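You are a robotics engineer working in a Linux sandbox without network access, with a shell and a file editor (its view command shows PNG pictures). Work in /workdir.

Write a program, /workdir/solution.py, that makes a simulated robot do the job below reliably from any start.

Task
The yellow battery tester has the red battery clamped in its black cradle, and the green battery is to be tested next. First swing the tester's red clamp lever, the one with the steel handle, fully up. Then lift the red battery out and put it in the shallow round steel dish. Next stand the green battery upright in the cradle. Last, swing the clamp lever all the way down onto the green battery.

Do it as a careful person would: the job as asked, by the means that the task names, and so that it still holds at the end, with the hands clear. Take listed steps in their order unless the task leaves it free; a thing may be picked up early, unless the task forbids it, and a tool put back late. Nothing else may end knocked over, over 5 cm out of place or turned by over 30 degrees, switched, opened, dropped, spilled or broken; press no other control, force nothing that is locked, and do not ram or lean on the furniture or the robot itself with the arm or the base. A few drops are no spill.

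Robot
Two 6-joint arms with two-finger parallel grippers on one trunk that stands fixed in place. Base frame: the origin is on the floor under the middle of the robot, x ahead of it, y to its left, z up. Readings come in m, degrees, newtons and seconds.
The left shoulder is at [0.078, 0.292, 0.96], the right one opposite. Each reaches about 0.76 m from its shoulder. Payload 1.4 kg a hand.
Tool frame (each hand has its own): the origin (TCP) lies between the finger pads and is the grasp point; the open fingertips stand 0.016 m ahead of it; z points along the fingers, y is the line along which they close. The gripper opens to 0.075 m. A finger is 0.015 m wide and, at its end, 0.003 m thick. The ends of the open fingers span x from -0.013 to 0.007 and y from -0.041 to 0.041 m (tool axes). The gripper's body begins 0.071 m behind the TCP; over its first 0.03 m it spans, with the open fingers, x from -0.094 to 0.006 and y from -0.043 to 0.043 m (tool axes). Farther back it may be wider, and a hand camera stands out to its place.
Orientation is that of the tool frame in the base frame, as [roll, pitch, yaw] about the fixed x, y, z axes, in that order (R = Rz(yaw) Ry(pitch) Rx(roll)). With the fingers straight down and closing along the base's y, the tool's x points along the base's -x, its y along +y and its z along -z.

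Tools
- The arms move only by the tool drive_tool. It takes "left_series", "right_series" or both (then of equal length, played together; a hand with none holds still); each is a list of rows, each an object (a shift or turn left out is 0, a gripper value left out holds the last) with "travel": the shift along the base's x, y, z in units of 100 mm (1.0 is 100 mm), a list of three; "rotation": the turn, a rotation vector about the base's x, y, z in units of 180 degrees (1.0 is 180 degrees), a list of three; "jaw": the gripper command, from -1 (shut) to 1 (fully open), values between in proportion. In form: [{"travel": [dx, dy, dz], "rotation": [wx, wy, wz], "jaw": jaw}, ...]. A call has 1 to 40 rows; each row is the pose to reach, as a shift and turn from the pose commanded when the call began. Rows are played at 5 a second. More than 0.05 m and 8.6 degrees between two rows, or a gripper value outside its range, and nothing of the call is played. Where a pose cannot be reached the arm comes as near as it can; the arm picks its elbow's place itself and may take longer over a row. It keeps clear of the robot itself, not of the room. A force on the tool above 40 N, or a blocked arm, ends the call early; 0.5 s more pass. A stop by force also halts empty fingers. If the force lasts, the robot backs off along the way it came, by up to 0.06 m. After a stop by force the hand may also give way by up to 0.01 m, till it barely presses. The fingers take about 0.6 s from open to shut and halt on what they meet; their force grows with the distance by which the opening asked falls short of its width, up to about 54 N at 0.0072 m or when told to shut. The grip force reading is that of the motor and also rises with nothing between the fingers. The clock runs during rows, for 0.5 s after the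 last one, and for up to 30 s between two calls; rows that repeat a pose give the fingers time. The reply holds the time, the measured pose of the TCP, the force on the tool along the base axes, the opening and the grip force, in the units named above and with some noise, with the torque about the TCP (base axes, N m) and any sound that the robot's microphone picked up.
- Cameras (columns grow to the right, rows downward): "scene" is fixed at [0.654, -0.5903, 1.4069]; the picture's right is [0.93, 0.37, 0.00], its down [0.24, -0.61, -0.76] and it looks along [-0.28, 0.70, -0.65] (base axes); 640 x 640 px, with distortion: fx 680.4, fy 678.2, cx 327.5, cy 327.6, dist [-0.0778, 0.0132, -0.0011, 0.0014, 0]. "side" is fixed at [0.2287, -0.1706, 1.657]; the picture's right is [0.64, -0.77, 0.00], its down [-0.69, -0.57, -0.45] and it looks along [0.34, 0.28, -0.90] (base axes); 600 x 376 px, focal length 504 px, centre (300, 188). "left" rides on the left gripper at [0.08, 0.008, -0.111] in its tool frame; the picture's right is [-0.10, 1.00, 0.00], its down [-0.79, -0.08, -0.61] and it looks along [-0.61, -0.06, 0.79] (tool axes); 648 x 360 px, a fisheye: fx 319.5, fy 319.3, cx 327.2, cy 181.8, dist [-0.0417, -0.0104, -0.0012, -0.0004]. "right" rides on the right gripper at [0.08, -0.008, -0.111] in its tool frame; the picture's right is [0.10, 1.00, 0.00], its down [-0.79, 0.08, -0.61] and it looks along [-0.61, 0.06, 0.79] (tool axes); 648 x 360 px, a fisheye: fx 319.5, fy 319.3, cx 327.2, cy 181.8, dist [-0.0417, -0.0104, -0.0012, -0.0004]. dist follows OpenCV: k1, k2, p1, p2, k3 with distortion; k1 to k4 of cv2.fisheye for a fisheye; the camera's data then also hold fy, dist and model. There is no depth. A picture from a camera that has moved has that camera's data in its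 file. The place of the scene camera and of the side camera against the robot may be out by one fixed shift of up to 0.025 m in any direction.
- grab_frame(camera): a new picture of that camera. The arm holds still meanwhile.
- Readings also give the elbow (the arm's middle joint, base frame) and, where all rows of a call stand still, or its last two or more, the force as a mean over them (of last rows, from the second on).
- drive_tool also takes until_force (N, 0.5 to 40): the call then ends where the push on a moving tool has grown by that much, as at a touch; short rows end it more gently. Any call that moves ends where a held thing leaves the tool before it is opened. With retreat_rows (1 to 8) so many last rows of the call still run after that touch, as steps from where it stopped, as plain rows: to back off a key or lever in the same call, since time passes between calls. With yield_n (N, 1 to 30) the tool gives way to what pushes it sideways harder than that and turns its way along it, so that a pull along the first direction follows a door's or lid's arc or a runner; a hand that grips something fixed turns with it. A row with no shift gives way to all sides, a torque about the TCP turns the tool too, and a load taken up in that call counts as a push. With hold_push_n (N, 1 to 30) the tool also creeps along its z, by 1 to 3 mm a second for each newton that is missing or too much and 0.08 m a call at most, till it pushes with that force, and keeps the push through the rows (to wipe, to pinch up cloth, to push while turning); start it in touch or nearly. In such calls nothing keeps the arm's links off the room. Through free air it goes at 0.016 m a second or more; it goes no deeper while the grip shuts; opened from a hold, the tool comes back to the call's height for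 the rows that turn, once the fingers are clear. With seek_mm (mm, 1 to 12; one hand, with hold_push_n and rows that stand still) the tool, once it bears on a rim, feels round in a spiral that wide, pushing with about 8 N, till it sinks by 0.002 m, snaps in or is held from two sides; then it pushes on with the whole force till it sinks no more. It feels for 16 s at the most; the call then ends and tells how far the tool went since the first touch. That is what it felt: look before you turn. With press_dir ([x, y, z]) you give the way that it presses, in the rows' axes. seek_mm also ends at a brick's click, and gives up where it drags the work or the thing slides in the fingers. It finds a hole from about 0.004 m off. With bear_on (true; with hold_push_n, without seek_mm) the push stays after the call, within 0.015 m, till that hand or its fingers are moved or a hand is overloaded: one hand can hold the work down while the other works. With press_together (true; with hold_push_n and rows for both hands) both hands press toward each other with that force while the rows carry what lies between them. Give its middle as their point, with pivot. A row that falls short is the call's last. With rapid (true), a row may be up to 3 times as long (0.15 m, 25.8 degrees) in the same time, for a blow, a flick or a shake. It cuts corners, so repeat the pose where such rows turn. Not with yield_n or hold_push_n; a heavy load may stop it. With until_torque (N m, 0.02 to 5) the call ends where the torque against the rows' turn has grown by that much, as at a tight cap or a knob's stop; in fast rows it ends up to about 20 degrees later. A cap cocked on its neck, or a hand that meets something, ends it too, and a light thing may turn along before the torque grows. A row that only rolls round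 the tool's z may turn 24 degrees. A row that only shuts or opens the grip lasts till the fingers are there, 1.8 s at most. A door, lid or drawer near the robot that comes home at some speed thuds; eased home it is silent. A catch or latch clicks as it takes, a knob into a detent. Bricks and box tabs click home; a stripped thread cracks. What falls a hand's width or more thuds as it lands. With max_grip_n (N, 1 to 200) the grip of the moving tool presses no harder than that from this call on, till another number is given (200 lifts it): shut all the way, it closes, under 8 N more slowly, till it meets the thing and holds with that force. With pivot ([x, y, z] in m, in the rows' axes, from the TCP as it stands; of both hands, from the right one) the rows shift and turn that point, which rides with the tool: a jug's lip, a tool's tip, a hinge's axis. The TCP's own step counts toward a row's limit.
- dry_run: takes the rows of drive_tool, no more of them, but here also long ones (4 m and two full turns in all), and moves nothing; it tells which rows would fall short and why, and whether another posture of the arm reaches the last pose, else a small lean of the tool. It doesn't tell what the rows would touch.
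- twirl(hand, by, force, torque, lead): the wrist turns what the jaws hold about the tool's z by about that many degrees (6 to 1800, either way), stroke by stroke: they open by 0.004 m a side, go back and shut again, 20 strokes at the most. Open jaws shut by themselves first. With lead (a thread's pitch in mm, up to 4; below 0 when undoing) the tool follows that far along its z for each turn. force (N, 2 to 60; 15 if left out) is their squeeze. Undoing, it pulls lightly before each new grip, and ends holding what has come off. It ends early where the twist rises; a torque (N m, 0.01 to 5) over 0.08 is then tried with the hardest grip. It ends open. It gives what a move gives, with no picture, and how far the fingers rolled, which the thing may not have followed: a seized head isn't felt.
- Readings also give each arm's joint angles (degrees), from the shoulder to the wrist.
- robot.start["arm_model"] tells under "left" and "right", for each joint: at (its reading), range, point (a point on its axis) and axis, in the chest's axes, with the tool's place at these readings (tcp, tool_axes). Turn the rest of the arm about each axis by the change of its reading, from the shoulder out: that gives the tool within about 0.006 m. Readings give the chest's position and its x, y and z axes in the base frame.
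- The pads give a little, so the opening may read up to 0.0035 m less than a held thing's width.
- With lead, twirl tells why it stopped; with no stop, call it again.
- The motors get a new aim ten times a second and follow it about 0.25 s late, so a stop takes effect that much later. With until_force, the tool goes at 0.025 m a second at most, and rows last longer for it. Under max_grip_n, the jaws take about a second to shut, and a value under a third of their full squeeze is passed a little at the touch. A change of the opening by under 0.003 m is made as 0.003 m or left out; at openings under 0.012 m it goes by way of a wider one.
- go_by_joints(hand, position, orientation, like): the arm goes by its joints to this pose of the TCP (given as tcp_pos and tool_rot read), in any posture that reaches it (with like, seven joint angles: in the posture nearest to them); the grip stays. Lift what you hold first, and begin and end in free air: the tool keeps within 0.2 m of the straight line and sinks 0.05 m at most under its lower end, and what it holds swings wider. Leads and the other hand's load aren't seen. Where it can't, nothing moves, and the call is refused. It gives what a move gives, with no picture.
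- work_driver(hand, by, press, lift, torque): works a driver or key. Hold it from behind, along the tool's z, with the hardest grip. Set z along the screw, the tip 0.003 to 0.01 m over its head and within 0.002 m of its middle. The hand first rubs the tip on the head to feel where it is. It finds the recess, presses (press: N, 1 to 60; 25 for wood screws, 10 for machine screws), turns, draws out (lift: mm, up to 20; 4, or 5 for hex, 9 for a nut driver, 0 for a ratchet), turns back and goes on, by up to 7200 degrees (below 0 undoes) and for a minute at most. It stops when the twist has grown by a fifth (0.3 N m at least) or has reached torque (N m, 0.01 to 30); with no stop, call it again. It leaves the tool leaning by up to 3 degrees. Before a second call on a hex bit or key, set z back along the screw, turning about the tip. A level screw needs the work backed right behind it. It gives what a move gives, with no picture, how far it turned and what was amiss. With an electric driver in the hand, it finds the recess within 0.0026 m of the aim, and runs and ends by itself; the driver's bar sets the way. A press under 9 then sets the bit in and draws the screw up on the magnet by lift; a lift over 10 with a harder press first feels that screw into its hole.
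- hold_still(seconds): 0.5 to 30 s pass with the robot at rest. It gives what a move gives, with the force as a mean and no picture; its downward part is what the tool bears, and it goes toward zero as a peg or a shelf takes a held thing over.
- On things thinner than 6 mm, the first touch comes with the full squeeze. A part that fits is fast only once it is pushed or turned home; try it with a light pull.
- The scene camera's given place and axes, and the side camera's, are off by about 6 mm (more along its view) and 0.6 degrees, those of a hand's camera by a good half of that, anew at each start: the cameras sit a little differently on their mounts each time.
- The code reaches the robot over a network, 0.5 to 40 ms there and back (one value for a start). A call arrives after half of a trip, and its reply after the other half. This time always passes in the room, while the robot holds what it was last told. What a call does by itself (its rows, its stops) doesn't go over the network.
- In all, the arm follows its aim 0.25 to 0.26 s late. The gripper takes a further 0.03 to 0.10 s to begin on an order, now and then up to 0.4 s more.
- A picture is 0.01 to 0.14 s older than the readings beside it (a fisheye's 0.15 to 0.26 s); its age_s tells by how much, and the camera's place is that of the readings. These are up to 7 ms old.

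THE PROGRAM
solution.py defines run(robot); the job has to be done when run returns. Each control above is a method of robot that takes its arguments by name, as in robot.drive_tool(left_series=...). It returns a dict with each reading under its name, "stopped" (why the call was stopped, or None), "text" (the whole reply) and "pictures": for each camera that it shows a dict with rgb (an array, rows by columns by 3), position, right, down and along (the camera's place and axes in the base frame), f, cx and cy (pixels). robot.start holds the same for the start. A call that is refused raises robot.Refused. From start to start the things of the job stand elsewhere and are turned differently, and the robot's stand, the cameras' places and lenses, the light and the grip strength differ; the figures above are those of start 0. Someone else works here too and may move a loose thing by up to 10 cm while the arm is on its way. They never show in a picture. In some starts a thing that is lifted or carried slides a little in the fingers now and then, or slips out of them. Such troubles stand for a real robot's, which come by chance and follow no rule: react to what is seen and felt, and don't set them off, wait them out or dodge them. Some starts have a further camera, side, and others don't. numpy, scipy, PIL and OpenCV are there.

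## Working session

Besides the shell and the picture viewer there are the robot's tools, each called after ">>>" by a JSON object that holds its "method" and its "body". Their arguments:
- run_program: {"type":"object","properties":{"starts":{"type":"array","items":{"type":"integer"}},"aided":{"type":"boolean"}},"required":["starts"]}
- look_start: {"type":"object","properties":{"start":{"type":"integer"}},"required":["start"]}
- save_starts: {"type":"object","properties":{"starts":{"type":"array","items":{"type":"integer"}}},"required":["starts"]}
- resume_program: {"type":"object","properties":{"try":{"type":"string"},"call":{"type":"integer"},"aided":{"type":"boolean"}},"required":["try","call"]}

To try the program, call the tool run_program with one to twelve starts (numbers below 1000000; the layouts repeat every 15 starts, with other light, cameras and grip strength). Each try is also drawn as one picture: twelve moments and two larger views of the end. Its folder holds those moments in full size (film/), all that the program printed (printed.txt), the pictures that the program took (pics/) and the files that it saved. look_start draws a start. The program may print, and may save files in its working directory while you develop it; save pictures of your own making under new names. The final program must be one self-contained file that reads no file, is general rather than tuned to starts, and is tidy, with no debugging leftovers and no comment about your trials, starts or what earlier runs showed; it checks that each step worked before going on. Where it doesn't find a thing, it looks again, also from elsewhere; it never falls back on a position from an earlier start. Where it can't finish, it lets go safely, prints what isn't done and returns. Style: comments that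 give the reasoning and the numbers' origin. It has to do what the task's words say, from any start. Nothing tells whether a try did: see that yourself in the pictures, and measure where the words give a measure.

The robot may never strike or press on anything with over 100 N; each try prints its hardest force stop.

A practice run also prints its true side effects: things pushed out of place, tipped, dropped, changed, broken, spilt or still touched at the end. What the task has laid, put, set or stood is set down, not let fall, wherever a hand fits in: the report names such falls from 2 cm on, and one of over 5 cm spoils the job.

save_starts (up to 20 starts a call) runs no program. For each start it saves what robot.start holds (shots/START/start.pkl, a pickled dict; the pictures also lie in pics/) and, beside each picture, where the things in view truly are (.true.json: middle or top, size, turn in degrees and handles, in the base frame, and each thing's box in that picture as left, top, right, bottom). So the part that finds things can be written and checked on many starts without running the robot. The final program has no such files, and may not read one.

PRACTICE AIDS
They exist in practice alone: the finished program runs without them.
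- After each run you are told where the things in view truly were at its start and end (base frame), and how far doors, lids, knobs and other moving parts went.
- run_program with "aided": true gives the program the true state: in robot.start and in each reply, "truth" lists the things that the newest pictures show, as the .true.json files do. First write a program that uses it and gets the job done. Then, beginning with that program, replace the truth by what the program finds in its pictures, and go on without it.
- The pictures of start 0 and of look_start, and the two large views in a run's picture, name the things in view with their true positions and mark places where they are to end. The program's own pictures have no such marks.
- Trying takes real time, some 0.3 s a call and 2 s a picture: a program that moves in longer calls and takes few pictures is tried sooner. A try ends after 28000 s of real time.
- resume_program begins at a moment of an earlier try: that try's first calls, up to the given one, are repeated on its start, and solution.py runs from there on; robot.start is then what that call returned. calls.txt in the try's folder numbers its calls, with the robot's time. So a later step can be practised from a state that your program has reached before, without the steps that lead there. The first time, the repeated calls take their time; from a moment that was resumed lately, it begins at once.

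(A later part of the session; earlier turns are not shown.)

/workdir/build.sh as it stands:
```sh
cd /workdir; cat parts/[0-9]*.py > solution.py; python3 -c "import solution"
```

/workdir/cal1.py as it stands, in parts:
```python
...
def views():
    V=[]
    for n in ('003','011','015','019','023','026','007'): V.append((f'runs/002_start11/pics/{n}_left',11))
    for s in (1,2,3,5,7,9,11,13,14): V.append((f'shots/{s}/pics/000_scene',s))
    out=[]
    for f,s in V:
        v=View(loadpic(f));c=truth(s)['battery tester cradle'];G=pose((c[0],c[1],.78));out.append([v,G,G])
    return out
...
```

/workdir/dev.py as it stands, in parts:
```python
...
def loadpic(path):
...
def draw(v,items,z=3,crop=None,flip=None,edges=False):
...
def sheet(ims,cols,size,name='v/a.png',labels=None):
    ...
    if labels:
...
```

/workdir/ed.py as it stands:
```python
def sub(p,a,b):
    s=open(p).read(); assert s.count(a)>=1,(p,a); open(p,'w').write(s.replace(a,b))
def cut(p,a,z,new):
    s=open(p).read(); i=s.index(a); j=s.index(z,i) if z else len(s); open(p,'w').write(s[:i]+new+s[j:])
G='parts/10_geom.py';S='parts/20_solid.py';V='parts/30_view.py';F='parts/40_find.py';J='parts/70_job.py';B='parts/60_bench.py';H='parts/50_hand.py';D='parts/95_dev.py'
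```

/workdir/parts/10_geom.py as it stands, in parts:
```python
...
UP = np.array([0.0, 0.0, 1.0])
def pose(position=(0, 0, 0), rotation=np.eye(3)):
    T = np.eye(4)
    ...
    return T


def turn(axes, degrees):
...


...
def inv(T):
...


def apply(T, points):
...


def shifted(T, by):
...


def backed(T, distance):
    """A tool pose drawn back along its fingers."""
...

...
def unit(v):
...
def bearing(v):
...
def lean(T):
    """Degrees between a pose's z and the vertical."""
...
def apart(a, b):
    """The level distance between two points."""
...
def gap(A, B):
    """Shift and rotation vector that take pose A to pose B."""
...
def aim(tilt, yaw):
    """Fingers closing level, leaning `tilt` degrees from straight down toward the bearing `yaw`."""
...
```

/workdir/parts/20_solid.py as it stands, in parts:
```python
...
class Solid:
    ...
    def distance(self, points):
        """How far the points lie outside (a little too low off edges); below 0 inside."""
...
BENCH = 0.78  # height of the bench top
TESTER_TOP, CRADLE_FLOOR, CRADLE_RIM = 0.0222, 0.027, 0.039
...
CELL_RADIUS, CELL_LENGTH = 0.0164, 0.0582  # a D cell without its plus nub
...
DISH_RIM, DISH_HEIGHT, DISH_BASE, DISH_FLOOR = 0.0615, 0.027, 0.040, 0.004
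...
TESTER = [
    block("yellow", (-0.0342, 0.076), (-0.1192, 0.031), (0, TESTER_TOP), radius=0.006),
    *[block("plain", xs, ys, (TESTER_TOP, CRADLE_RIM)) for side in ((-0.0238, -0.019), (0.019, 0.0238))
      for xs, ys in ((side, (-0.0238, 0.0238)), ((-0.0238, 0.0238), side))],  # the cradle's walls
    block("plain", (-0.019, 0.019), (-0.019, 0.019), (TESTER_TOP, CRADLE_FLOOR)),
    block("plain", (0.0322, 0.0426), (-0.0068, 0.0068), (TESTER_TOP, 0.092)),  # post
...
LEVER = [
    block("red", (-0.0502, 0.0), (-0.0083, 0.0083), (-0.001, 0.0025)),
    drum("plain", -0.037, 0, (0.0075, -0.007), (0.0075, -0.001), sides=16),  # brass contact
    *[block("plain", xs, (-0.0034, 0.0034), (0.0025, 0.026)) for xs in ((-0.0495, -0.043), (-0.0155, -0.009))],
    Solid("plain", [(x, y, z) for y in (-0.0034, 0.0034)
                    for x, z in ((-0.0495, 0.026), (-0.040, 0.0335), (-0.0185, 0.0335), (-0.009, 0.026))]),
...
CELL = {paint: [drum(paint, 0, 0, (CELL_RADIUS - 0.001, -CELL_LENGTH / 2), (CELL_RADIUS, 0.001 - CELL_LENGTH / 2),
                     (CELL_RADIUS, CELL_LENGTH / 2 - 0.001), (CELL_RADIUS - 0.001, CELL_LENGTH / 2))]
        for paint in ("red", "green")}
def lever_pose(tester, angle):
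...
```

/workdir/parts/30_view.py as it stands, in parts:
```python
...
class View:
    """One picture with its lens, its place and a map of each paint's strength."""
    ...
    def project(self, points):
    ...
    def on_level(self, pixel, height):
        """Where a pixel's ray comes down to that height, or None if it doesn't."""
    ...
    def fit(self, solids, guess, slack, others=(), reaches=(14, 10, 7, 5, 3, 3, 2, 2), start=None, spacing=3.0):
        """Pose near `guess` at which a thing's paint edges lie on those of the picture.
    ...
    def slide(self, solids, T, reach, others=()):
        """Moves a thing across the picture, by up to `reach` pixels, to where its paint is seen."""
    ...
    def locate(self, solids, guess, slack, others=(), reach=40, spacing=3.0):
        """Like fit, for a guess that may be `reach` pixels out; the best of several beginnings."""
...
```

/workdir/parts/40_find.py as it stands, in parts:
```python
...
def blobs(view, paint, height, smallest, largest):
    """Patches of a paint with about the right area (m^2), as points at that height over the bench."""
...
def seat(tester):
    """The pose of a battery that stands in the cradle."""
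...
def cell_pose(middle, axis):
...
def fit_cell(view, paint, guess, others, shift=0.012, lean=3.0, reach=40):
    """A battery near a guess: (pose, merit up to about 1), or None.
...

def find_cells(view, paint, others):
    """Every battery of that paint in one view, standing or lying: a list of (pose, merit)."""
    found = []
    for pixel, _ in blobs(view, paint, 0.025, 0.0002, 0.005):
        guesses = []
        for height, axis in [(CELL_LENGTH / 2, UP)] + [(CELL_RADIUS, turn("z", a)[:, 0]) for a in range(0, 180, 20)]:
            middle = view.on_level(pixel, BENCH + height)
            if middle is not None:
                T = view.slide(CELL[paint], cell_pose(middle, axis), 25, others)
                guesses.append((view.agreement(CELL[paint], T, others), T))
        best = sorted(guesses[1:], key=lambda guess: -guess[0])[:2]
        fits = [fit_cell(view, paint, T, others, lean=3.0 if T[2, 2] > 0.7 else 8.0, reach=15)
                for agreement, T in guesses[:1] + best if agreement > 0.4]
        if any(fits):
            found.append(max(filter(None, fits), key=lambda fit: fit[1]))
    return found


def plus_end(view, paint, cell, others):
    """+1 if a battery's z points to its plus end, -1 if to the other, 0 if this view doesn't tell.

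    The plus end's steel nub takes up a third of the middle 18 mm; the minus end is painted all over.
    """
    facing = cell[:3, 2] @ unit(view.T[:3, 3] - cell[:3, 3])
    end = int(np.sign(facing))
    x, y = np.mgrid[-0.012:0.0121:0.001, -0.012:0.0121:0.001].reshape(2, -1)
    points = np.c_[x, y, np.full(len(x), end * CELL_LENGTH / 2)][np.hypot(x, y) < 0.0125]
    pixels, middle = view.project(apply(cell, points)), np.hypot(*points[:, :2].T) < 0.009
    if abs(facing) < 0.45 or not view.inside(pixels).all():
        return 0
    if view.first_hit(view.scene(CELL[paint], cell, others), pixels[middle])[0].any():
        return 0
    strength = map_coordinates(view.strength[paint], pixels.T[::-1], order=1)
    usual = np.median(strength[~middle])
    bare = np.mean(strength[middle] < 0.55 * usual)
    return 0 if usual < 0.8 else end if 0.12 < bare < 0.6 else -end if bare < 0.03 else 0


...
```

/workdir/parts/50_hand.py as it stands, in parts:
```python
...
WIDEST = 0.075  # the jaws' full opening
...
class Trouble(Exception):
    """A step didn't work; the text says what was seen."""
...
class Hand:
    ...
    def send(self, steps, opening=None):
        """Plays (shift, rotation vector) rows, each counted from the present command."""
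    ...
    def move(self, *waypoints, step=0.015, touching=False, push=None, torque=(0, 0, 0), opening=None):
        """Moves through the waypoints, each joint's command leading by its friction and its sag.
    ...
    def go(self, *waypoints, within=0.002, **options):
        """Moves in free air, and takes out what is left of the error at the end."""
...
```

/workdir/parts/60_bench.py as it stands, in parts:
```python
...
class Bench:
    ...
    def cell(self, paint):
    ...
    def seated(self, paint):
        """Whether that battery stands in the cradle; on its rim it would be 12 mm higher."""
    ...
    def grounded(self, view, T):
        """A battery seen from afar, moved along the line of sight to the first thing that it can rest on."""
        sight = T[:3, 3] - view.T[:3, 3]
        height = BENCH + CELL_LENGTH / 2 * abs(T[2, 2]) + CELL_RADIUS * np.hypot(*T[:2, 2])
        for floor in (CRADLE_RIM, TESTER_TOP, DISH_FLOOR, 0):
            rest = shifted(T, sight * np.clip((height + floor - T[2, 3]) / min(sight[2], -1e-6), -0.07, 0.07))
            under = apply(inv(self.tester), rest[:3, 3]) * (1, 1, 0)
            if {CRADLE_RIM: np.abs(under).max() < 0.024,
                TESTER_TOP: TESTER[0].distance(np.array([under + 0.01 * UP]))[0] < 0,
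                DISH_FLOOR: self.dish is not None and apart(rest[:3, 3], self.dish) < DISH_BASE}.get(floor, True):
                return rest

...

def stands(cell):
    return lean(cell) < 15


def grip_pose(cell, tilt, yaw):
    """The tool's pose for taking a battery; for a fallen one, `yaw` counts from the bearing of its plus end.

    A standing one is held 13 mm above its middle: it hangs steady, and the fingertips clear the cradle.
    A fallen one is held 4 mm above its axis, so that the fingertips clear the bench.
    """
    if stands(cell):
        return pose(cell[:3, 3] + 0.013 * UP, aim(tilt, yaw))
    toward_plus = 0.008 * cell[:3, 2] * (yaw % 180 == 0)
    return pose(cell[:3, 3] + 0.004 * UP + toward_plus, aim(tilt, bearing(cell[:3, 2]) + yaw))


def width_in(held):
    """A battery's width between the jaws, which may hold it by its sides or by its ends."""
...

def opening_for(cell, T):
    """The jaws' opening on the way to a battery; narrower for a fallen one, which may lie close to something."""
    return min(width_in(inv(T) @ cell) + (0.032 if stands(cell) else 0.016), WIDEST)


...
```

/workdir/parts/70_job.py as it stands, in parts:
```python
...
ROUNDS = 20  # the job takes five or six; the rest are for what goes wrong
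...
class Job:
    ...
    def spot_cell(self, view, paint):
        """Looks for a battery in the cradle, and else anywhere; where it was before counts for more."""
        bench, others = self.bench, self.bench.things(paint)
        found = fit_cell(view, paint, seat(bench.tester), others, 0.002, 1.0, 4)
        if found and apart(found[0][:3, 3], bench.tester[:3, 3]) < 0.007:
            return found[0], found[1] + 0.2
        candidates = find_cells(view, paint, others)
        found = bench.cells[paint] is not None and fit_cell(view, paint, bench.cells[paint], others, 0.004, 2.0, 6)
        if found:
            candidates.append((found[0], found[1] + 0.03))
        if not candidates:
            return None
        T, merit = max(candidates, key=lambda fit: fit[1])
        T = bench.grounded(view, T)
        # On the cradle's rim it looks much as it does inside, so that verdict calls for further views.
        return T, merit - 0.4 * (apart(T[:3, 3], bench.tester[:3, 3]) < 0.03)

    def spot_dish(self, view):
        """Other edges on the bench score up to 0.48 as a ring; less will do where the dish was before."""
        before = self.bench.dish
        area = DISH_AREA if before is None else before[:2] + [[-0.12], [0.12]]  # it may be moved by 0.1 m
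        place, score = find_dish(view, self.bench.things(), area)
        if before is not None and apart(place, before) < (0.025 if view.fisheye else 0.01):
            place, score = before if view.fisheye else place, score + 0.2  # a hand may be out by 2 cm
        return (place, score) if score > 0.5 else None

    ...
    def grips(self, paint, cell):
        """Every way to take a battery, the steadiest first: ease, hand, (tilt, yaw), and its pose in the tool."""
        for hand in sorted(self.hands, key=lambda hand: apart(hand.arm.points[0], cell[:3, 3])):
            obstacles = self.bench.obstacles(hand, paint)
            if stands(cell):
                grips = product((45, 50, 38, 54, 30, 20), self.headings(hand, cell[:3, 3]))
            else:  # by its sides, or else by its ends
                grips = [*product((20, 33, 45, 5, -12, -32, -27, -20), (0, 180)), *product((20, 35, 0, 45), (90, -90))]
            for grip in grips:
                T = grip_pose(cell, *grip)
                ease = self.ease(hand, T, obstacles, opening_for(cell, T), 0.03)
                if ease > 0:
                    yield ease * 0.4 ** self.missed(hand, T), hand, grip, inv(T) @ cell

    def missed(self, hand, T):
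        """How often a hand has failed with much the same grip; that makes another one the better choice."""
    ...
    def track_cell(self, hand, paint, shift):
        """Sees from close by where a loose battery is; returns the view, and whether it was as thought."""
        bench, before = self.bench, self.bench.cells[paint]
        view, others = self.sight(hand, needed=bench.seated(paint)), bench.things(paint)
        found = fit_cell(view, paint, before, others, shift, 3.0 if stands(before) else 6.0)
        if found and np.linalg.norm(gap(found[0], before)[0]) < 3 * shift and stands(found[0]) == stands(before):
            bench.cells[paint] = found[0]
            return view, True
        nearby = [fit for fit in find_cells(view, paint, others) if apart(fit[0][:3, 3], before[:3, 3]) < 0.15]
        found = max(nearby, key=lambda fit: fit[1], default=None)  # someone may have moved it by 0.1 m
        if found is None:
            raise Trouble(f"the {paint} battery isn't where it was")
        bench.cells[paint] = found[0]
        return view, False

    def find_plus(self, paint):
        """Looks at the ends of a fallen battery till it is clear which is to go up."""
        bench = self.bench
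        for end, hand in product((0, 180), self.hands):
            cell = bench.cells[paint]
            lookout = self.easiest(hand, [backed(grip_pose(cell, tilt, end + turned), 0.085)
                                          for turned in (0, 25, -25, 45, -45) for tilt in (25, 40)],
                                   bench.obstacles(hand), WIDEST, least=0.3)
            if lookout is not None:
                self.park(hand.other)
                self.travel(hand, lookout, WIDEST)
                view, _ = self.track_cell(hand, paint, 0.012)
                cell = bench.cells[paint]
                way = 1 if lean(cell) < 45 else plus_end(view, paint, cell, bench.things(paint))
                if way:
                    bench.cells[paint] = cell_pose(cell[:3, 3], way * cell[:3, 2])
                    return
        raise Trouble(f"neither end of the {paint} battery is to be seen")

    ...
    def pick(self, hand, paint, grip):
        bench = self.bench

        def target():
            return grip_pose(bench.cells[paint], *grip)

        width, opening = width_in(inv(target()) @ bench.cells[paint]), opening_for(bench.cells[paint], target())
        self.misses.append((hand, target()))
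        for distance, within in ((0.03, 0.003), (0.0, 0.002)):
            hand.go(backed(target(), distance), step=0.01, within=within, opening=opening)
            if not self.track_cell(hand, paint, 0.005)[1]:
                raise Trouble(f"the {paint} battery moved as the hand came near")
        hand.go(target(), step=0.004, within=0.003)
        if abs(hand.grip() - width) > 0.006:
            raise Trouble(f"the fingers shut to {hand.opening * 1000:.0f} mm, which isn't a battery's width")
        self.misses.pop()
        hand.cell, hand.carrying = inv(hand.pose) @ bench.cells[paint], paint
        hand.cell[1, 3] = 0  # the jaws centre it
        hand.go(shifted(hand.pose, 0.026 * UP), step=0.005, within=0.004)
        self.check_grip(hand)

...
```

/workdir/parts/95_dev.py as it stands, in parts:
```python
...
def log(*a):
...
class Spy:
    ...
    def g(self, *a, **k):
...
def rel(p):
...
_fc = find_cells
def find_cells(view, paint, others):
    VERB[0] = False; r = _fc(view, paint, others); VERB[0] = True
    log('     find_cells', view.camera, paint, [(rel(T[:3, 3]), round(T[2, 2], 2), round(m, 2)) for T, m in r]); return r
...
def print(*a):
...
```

```bash
cd /workdir && cat > p1.py <<'EOF'
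from ed import *
cut(F, 'def find_cells(', 'def plus_end(', '''def rest_height(axis):
    """How high a battery's middle is over its lowest point."""
    return CELL_LENGTH / 2 * abs(axis[2]) + CELL_RADIUS * np.hypot(*axis[:2])


def over_tester(tester, point, margin=0.0):
    return TESTER[0].distance(np.array([(*apply(inv(tester), point)[:2], TESTER_TOP / 2)]))[0] < margin


def find_cells(view, paint, others, tester):
    """Every battery of that paint in one view: a list of (pose, merit).

    On the bench it stands or lies. Seen against the tester, it may also rest on that, or lean on it.
    """
    lying = [turn("yz", (90, yaw))[:, 2] for yaw in range(0, 180, 20)]
    leaning = [turn("yz", (tilt, yaw))[:, 2] for tilt in (22, 45, 68) for yaw in range(0, 360, 30)]
    found = []
    for pixel, point in blobs(view, paint, 0.025, 0.0002, 0.005):
        kinds = [(0.0, [UP]), (0.0, lying)]
        if over_tester(tester, point, 0.03):
            kinds += [(CRADLE_RIM, [UP]), (CRADLE_RIM, lying), (TESTER_TOP, lying), (CRADLE_FLOOR, leaning)]
        fits = []
        for floor, axes in kinds:
            middles = [view.on_level(pixel, BENCH + floor + rest_height(axis)) for axis in axes]
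            guesses = [view.slide(CELL[paint], cell_pose(middle, axis), 25, others)
                       for middle, axis in zip(middles, axes) if middle is not None]
            guesses = sorted(((view.agreement(CELL[paint], T, others), T) for T in guesses), key=lambda g: -g[0])
            fits += [fit_cell(view, paint, T, others, lean=3.0 if len(axes) == 1 else 8.0, reach=15)
                     for agreement, T in guesses[:2] if agreement > 0.4]
        if any(fits):
            found.append(max(filter(None, fits), key=lambda fit: fit[1]))
    return found


''')
sub(B, '''        height = BENCH + CELL_LENGTH / 2 * abs(T[2, 2]) + CELL_RADIUS * np.hypot(*T[:2, 2])
''', '''        height = BENCH + rest_height(T[:3, 2])
''')
sub(B, '''            under = apply(inv(self.tester), rest[:3, 3]) * (1, 1, 0)
            if {CRADLE_RIM: np.abs(under).max() < 0.024,
                TESTER_TOP: TESTER[0].distance(np.array([under + 0.01 * UP]))[0] < 0,
''', '''            if {CRADLE_RIM: np.abs(apply(inv(self.tester), rest[:3, 3])[:2]).max() < 0.024,
                TESTER_TOP: over_tester(self.tester, rest[:3, 3]),
''')
sub(J, 'candidates = find_cells(view, paint, others)', 'candidates = find_cells(view, paint, others, bench.tester)')
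sub(J, '''        nearby = [fit for fit in find_cells(view, paint, others) if apart(fit[0][:3, 3], before[:3, 3]) < 0.15]
        found = max(nearby, key=lambda fit: fit[1], default=None)  # someone may have moved it by 0.1 m
''', '''        nearby = [fit for fit in find_cells(view, paint, others, bench.tester)
                  if apart(fit[0][:3, 3], before[:3, 3]) < 0.15]  # someone may have moved it by 0.1 m
        found = max(nearby, key=lambda fit: fit[1], default=None)
''')
sub(D, 'def find_cells(view, paint, others):', 'def find_cells(view, paint, others, *a):')
sub(D, '_fc(view, paint, others)', '_fc(view, paint, others, *a)')
EOF
python p1.py && cat > t253.py <<'EOF'
from dev import *
import time
r='runs/035_start253/pics/'
ims=[];fs=['177_scene','178_side','180_left','184_right','187_left','191_right','195_left','198_right']
W=pose((.599,.117,BENCH))
for f in fs:
    v=View(loadpic(r+f),f.split('_')[1]); oth=[(LEVER,lever_pose(W,99.3))]
    T,sh,c=v.locate(TESTER,W,[.03]*3+[3 if v.fisheye else .7]*3,oth,60); v.T=W@inv(T)@v.T
    oth=[(TESTER,W)]+oth;t0=time.time()
    res=find_cells(v,'green',oth,W)
    print(f,round(sh,2),[((1000*(T[:3,3]-W[:3,3])).round(),round(lean(T)),round(bearing(T[:3,2])),round(m,2)) for T,m in res],'%.1fs'%(time.time()-t0))
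    t0=time.time();res2=find_cells(v,'red',oth,W);print('    red',[((1000*(T[:3,3]-W[:3,3])).round(),round(lean(T)),round(m,2)) for T,m in res2],'%.1fs'%(time.time()-t0))
    c=v.project(np.array([[.602,.109,.832]]))[0]; h=50
    ims.append(draw(v,[(CELL['green'],T) for T,m in res],4,crop=(c[0]-h,c[1]-h,c[0]+h,c[1]+h)))
sheet(ims,4,(400,400),labels=fs)
EOF
python t253.py
```

```text
177_scene 1.0 [(array([-11.,   3.,  38.]), 97, 76, np.float64(0.88))] 2.3s
    red [(array([ -90., -231.,   30.]), 1, np.float64(0.99))] 3.0s
178_side 0.95 [(array([ 2., -8., 53.]), 66, -91, np.float64(0.82))] 1.6s
    red [(array([ -86., -232.,   27.]), 1, np.float64(0.83))] 3.0s
180_left 0.75 [(array([ 1., -6., 54.]), 69, -90, np.float64(0.81))] 2.2s
    red [(array([ -86., -234.,   31.]), 0, np.float64(0.96))] 2.5s
184_right 0.52 [] 1.5s
    red [(array([ -85., -228.,   27.]), 0, np.float64(0.88))] 1.7s
187_left 0.53 [] 3.0s
    red [(array([ -81., -236.,   27.]), 0, np.float64(1.03))] 3.5s
191_right 0.92 [(array([  0., -12.,  55.]), 72, 177, np.float64(0.84))] 3.1s
    red [(array([ -84., -228.,   28.]), 1, np.float64(0.64))] 3.4s
195_left 0.9 [(array([ 1., -4., 53.]), 70, -89, np.float64(0.89))] 3.7s
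    red [] 3.1s
198_right 0.96 [(array([  5., -12.,  53.]), 71, -143, np.float64(0.81))] 2.0s
    red [(array([ -88., -226.,   32.]), 0, np.float64(0.98))] 5.0s
```

View /workdir/v/a.png

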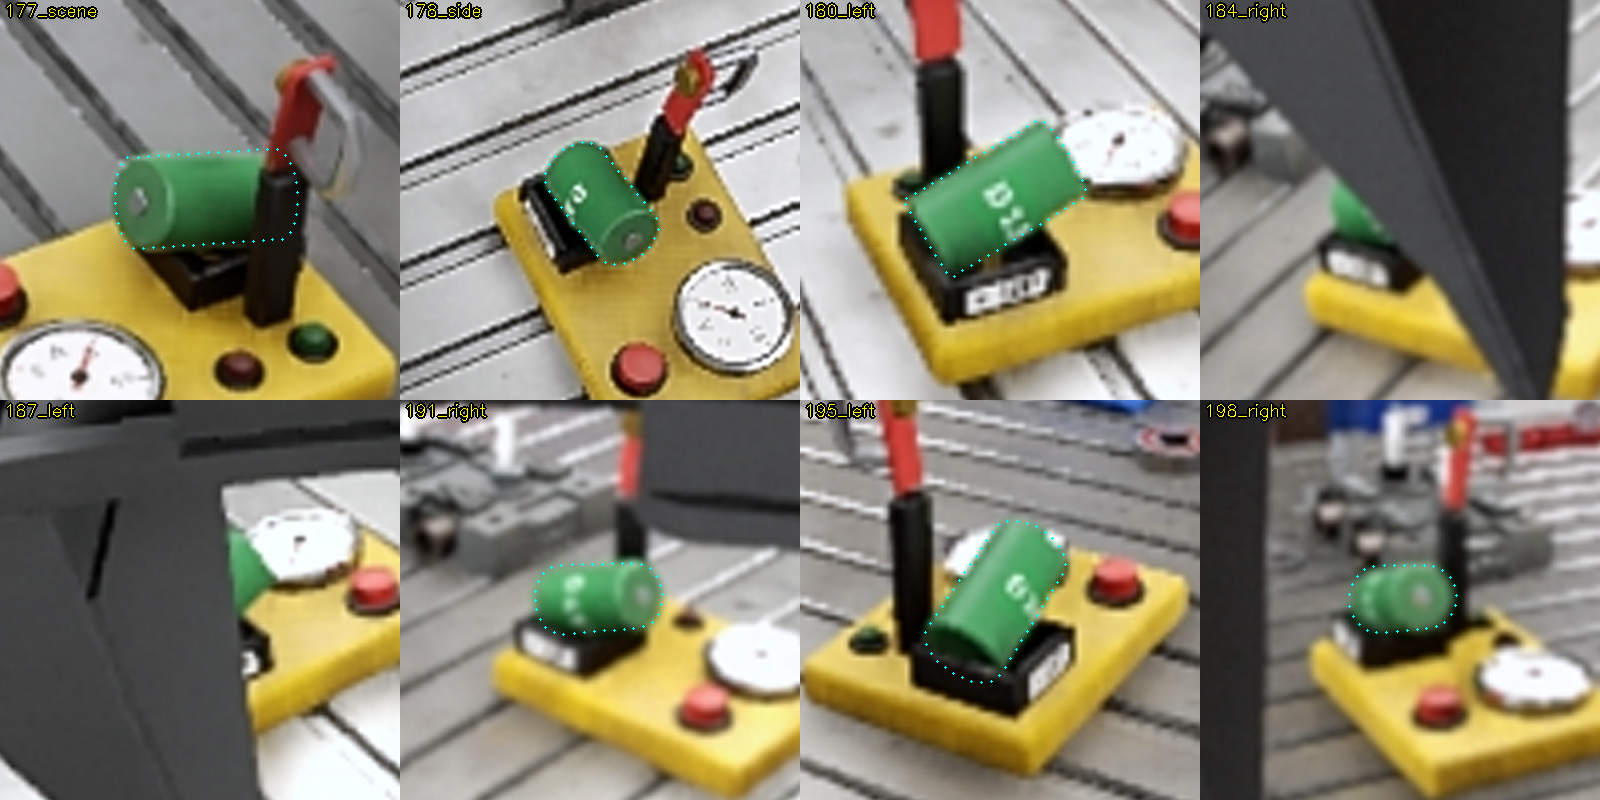

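```bash
cd /workdir && cat > p1.py <<'EOF'
from ed import *
sub(B, '''        for floor in (CRADLE_RIM, TESTER_TOP, DISH_FLOOR, 0):
''', '''        cradle = CRADLE_FLOOR if 0.2 < abs(T[2, 2]) < 0.97 else CRADLE_RIM  # a leaning one has its foot inside
        for floor in (cradle, TESTER_TOP, DISH_FLOOR, 0):
''')
sub(B, '''            if {CRADLE_RIM: np.abs''', '''            if {cradle: np.abs''')
sub(B, '''def stands(cell):
    return lean(cell) < 15
''', '''def stands(cell):
    """Whether a battery is on its foot, perhaps with one edge on the cradle's rim; it topples at 30 degrees."""
    return lean(cell) < 30
''')
sub(B, '''        return pose(cell[:3, 3] + 0.013 * UP, aim(tilt, yaw))''', '''        return pose(apply(cell, 0.013 * UP), aim(tilt, yaw))''')
sub(B, '''def opening_for(''', '''def squared(held):
    """A battery's pose in the tool's frame once the jaws have centred it and turned it square to them."""
    free = (0, 1, 0) if width_in(held) > CELL_LENGTH else (1, 0, 1)
    return cell_pose(held[:3, 3] * (1, 0, 1), unit(held[:3, 2] * free))


def opening_for(''')
sub(J, '''            else:  # by its sides, or else by its ends
                grips = [*product((20, 33, 45, 5, -12, -32, -27, -20), (0, 180)), *product((20, 35, 0, 45), (90, -90))]
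''', '''            else:  # by its sides, or else by its ends if it is about level
                grips = [*product((20, 33, 45, 5, -12, -32, -27, -20), (0, 180)),
                         *product((20, 35, 0, 45), (90, -90) if abs(cell[2, 2]) < 0.45 else ())]
''')
sub(J, '''self.missed(hand, T), hand, grip, inv(T) @ cell''', '''self.missed(hand, T), hand, grip, squared(inv(T) @ cell)''')
sub(J, '''        hand.cell, hand.carrying = inv(hand.pose) @ bench.cells[paint], paint
        hand.cell[1, 3] = 0  # the jaws centre it
''', '''        hand.cell, hand.carrying = squared(inv(hand.pose) @ bench.cells[paint]), paint
''')
cut(J, '''        if found and np.linalg.norm(gap(found[0], before)[0]) < 3 * shift''', '    def find_plus(', '''        if not found or found[1] < 0.7:  # it may lie otherwise than it looked from afar, or be moved by 0.1 m
            fresh = [(T, merit - 0.12) for T, merit in find_cells(view, paint, others, bench.tester)
                     if apart(T[:3, 3], before[:3, 3]) < 0.15]
            found = max(filter(None, [found, *fresh]), key=lambda fit: fit[1], default=None)
        if found is None:
            raise Trouble(f"the {paint} battery isn't where it was")
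        middle, axis = found[0][:3, 3], found[0][:3, 2]
        alike = axis @ before[:3, 2]  # its outline doesn't tell its ends apart
        bench.cells[paint] = now = cell_pose(middle, -axis if alike < -0.9 else axis)
        near = np.linalg.norm(middle - before[:3, 3]) < 3 * shift
        return view, near and abs(alike) > 0.9 and stands(now) == stands(before)

''')
cut(J, '''        found = fit_cell(view, paint, seat(bench.tester), others, 0.002, 1.0, 4)''', '''    def spot_dish(''', '''        inside = fit_cell(view, paint, seat(bench.tester), others, 0.002, 1.0, 4)
        inside = inside if inside and apart(inside[0][:3, 3], bench.tester[:3, 3]) < 0.007 else None
        candidates = [] if inside and inside[1] > 0.8 else find_cells(view, paint, others, bench.tester)
        if inside and all(merit < inside[1] + 0.1 for _, merit in candidates):
            return inside[0], inside[1] + 0.2
        found = bench.cells[paint] is not None and fit_cell(view, paint, bench.cells[paint], others, 0.004, 2.0, 6)
        if found:
            candidates.append((found[0], found[1] + 0.03))
        if not candidates:
            return None
        T, merit = max(candidates, key=lambda fit: fit[1])
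        T = bench.grounded(view, T)
        # On the cradle's rim it looks much as it does inside, so that verdict calls for further views.
        return T, merit - 0.4 * (apart(T[:3, 3], bench.tester[:3, 3]) < 0.03)

''')
EOF
python p1.py && cat > exp/e10.py <<'EOF'
# lets a battery go over the cradle's rim a few times, to practise the recovery
PLAN = {'red': 1, 'green': 2}; ROUNDS = 30; ST = {}
def let_fall(j, h):
    paint = h.carrying
    if PLAN[paint] <= 0: return
    PLAN[paint] -= 1; b = j.bench
    rng = ST.setdefault('rng', np.random.default_rng(int(j.robot.start['pictures']['scene']['position'][0] * 1e4) % 99991))
    a = rng.uniform(.9, 5.4); r = rng.uniform(.005, .017)
    place = apply(b.tester, (r * np.cos(a), r * np.sin(a), CRADLE_RIM + rng.uniform(.006, .016)))
    foot = apply(b.cell(paint), -CELL_LENGTH / 2 * UP)
    h.go(shifted(h.pose, place - foot), step=.005); log('DROP', paint, rel(place))
    h.send([(np.zeros(3), np.zeros(3))] * 4, WIDEST); b.cells[paint] = b.cell(paint); h.carrying = None; h.gripping = False
    h.move(backed(shifted(h.pose, .01 * UP), .05))
    raise Trouble('dropped on purpose')
_pick = Job.pick
def pick(j, h, paint, grip):
    was = j.bench.seated(paint); _pick(j, h, paint, grip)
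    if was and paint == 'red': let_fall(j, h)
Job.pick = pick
_lower = Job.lower
def lower(j, h, rest, beyond):
    if beyond == 0.008: let_fall(j, h)
    return _lower(j, h, rest, beyond)
Job.lower = lower
EOF
sh build.sh; (python t_surv.py 0 20; python t_surv.py 100 120) > s1.txt 2>&1 & (cd /workdir; python t_surv.py 120 140; python t_plan.py - 1) > s2.txt 2>&1; wait; cat s1.txt s2.txt | cut -c1-200
```

```text
Still running in the background as job /tmp/bash_jobs.1000/bcfbac410ca1 (pid 10696).
```

```bash
cd /workdir && cat /tmp/bash_jobs.1000/bcfbac410ca1/stdout /tmp/bash_jobs.1000/bcfbac410ca1/stderr; cat parts/[0-9]*.py exp/e10.py > solution.py && python -c "import solution"
```

```text
0 ('scene',) ['HANDS'] yaw -0.3 lev 0.7 red True green None False dish 2 [True, True] [ 0.65 -0.59  1.41]
6 ('scene',) ['HANDS'] yaw -0.2 lev 1.5 red True green 1 0 dish None [True, True] [ 0.6 -0.6  1.4]
16 ('scene',) ['HANDS'] yaw -0.2 lev 1.0 red True green 3 0 dish None [True, True] [ 0.31 -0.77  1.77]
end
109 ('scene',) ['HANDS'] yaw -0.1 lev 1.0 red True green 1 1 dish None [True, True] [ 0.5  -0.5   1.54]
111 ('scene',) ['HANDS'] yaw 0.1 lev 1.4 red True green 0 0 dish None [True, True] [ 0.37 -0.57  1.49]
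113 ('scene', 'side') [] yaw 0.5 lev -0.9 red True green 0 1 dish 2 [True, True] [ 0.81 -0.06  1.52]
113 ('scene',) [] yaw 0.5 lev -0.9 red True green 0 1 dish 2 [True, True] [ 0.81 -0.06  1.52]
end
126 ('scene', 'side') ['FACE'] yaw -0.3 lev 3.4 red True green 1 1 dish 3 [True, True] [ 0.77 -0.19  1.51]
126 ('scene',) ['FACE'] yaw -0.3 lev 3.4 red True green 1 1 dish 3 [True, True] [ 0.77 -0.19  1.51]
127 ('scene',) ['HANDS'] yaw -0.2 lev 2.1 red True green 3 0 dish 2 [True, True] [0.17 0.64 1.33]
132 ('scene', 'side') ['FACE'] yaw -0.0 lev 3.1 red True green 1 1 dish 4 [True, True] [0.65 0.32 1.62]
132 ('scene',) ['FACE'] yaw -0.0 lev 3.1 red True green 1 1 dish 4 [True, True] [0.65 0.32 1.62]
133 ('scene',) ['HANDS'] yaw -0.2 lev 2.2 red True green 1 1 dish None [True, True] [ 0.43 -0.47  1.58]
136 ('scene', 'side') ['HANDS'] yaw 0.4 lev 1.4 red True green 1 0 dish None [True, True] [ 0.27 -0.55  1.49]
136 ('scene',) ['HANDS'] yaw 0.4 lev 1.4 red True green 1 0 dish None [True, True] [ 0.27 -0.55  1.49]
139 ('scene',) ['HANDS'] yaw -0.3 lev 2.0 red True green 2 0 dish None [True, True] [ 0.1  -0.44  1.58]
end
0 0  T [0.6  0.07] G [0.   0.09] D [ 0.51 -0.18] l50/-22 l45/-13 [52/35 y-54] S-77(0,0)/72>15 H78>49 P78>84 P78>100 P48>71 P42>36 H42>7 S-82(0,0)/65>1 minspare 1  [] 0 Done: the red battery is in the 
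1 0  T [0.5  0.14] G [-0.14  0.15] D [ 0.37 -0.18] l45/10 l45/43 [52/35 y-54] S-82(0,0)/65>15 H78>73 P78>100 P24>48 P54>25 H48>7 S-87(0,0)/65>1 minspare 1  [] 0 Done: the red battery is in the dish, a
2 0  T [ 0.55 -0.04] G [0.   0.12] D [ 0.46 -0.26] r54/13 l45/-24 [52/35 y-54] S-77(0,0)/60>15 H78>44 P78>73 P78>100 P48>71 P48>42 H48>14 H60>7 S-87(0,0)/65>1 minspare 1  [] 0 Done: the red battery is
3 0  T [0.55 0.01] G [0.   0.12] D [ 0.46 -0.21] l50/0 l50/-19 [52/35 y-54] S-77(0,0)/60>15 H78>55 P78>90 P78>100 P42>65 P36>25 H48>7 S-87(0,0)/65>1 minspare 1  [] 0 Done: the red battery is in the di
4 0  T [0.5  0.15] G [-0.03  0.15] D [ 0.31 -0.01] l45/11 l45/0 [45/49 y-55] S-82(0,0)/60>15 H78>73 P78>100 P17>42 H30>7 S-87(0,0)/65>1 minspare 1  [] 0 Done: the red battery is in the dish, and the g
5 0  T [0.55 0.1 ] G [-0.08  0.09] D [ 0.38 -0.17] l45/-6 r50/49 [52/35 y-54] S-82(0,0)/72>15 H78>61 P78>100 P30>53 P48>25 H48>7 S-87(0,0)/65>1 minspare -0  [] 0 Done: the red battery is in the dish, 
6 0  T [0.45 0.12] G [-0.07 -0.01] D [ 0.29 -0.15] l45/-10 l45/-31 [52/35 y-54] S-87(0,0)/65>15 H78>78 P72>100 P12>36 H36>7 S-87(0,0)/65>1 minspare 1  [] 0 Done: the red battery is in the dish, and th
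7 0  T [0.5  0.04] G [-0.04  0.2 ] D [ 0.37 -0.07] l50/0 l50/-9 [38/64 y-54] S-87(0,0)/65>15 H78>61 P78>100 P30>53 P48>25 H48>7 S-87(0,0)/65>1 minspare 2  [] 0 Done: the red battery is in the dish, an
8 0  T [0.5  0.09] G [-0.07  0.07] D [ 0.35 -0.19] l45/-10 l45/-20 [52/35 y-54] S-87(0,0)/65>15 H78>67 P78>100 P24>48 P54>25 H48>7 S-87(0,0)/65>1 minspare 1  [] 0 Done: the red battery is in the dish,
9 0  T [0.55 0.16] G [0.   0.12] D [ 0.46 -0.06] l50/0 l50/-2 [52/35 y-54] S-77(0,0)/60>15 H78>67 P78>100 P30>53 P48>25 H48>7 S-82(0,0)/65>1 minspare 2  [] 0 Done: the red battery is in the dish, and 
10 0  T [0.5  0.18] G [-0.03  0.15] D [ 0.29 -0.09] l50/0 l50/3 [52/35 y-54] S-77(0,0)/60>15 H78>73 P78>100 P17>42 H30>7 S-87(0,0)/65>1 minspare 2  [] 0 Done: the red battery is in the dish, and the g
11 0  T [0.5  0.06] G [0.   0.12] D [ 0.41 -0.16] l50/1 r50/47 [52/35 y-54] S-87(0,0)/60>15 H78>67 P78>100 P30>53 P48>25 H48>7 S-87(0,0)/65>1 minspare 1  [] 0 Done: the red battery is in the dish, and
12 0  T [0.5 0.1] G [-0.03  0.15] D [ 0.41 -0.26] l50/-9 l45/-7 [52/35 y-54] S-87(0,0)/60>15 H78>67 P78>100 P24>48 P54>25 H48>7 S-87(0,0)/65>1 minspare 1  [] 0 Done: the red battery is in the dish, an
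13 0  T [0.6  0.11] G [0.   0.12] D [ 0.51 -0.11] l45/10 l45/-7 H78>1 [45/59 y-58] S-77(-7,9)/65>15 H78>55 P78>90 P78>100 P42>65 P36>25 H48>7 S-82(0,0)/65>1 minspare 1  [] 0 Done: the red battery is i
14 0  T [0.6  0.06] G [0.   0.12] D [ 0.51 -0.16] l45/-8 l45/-12 H78>1 [45/59 y-58] S-77(-7,9)/65>15 H78>49 P78>84 P78>100 P48>71 P42>36 H42>7 S-87(0,0)/78>1 minspare 1  [] 0 Done: the red battery is 
```

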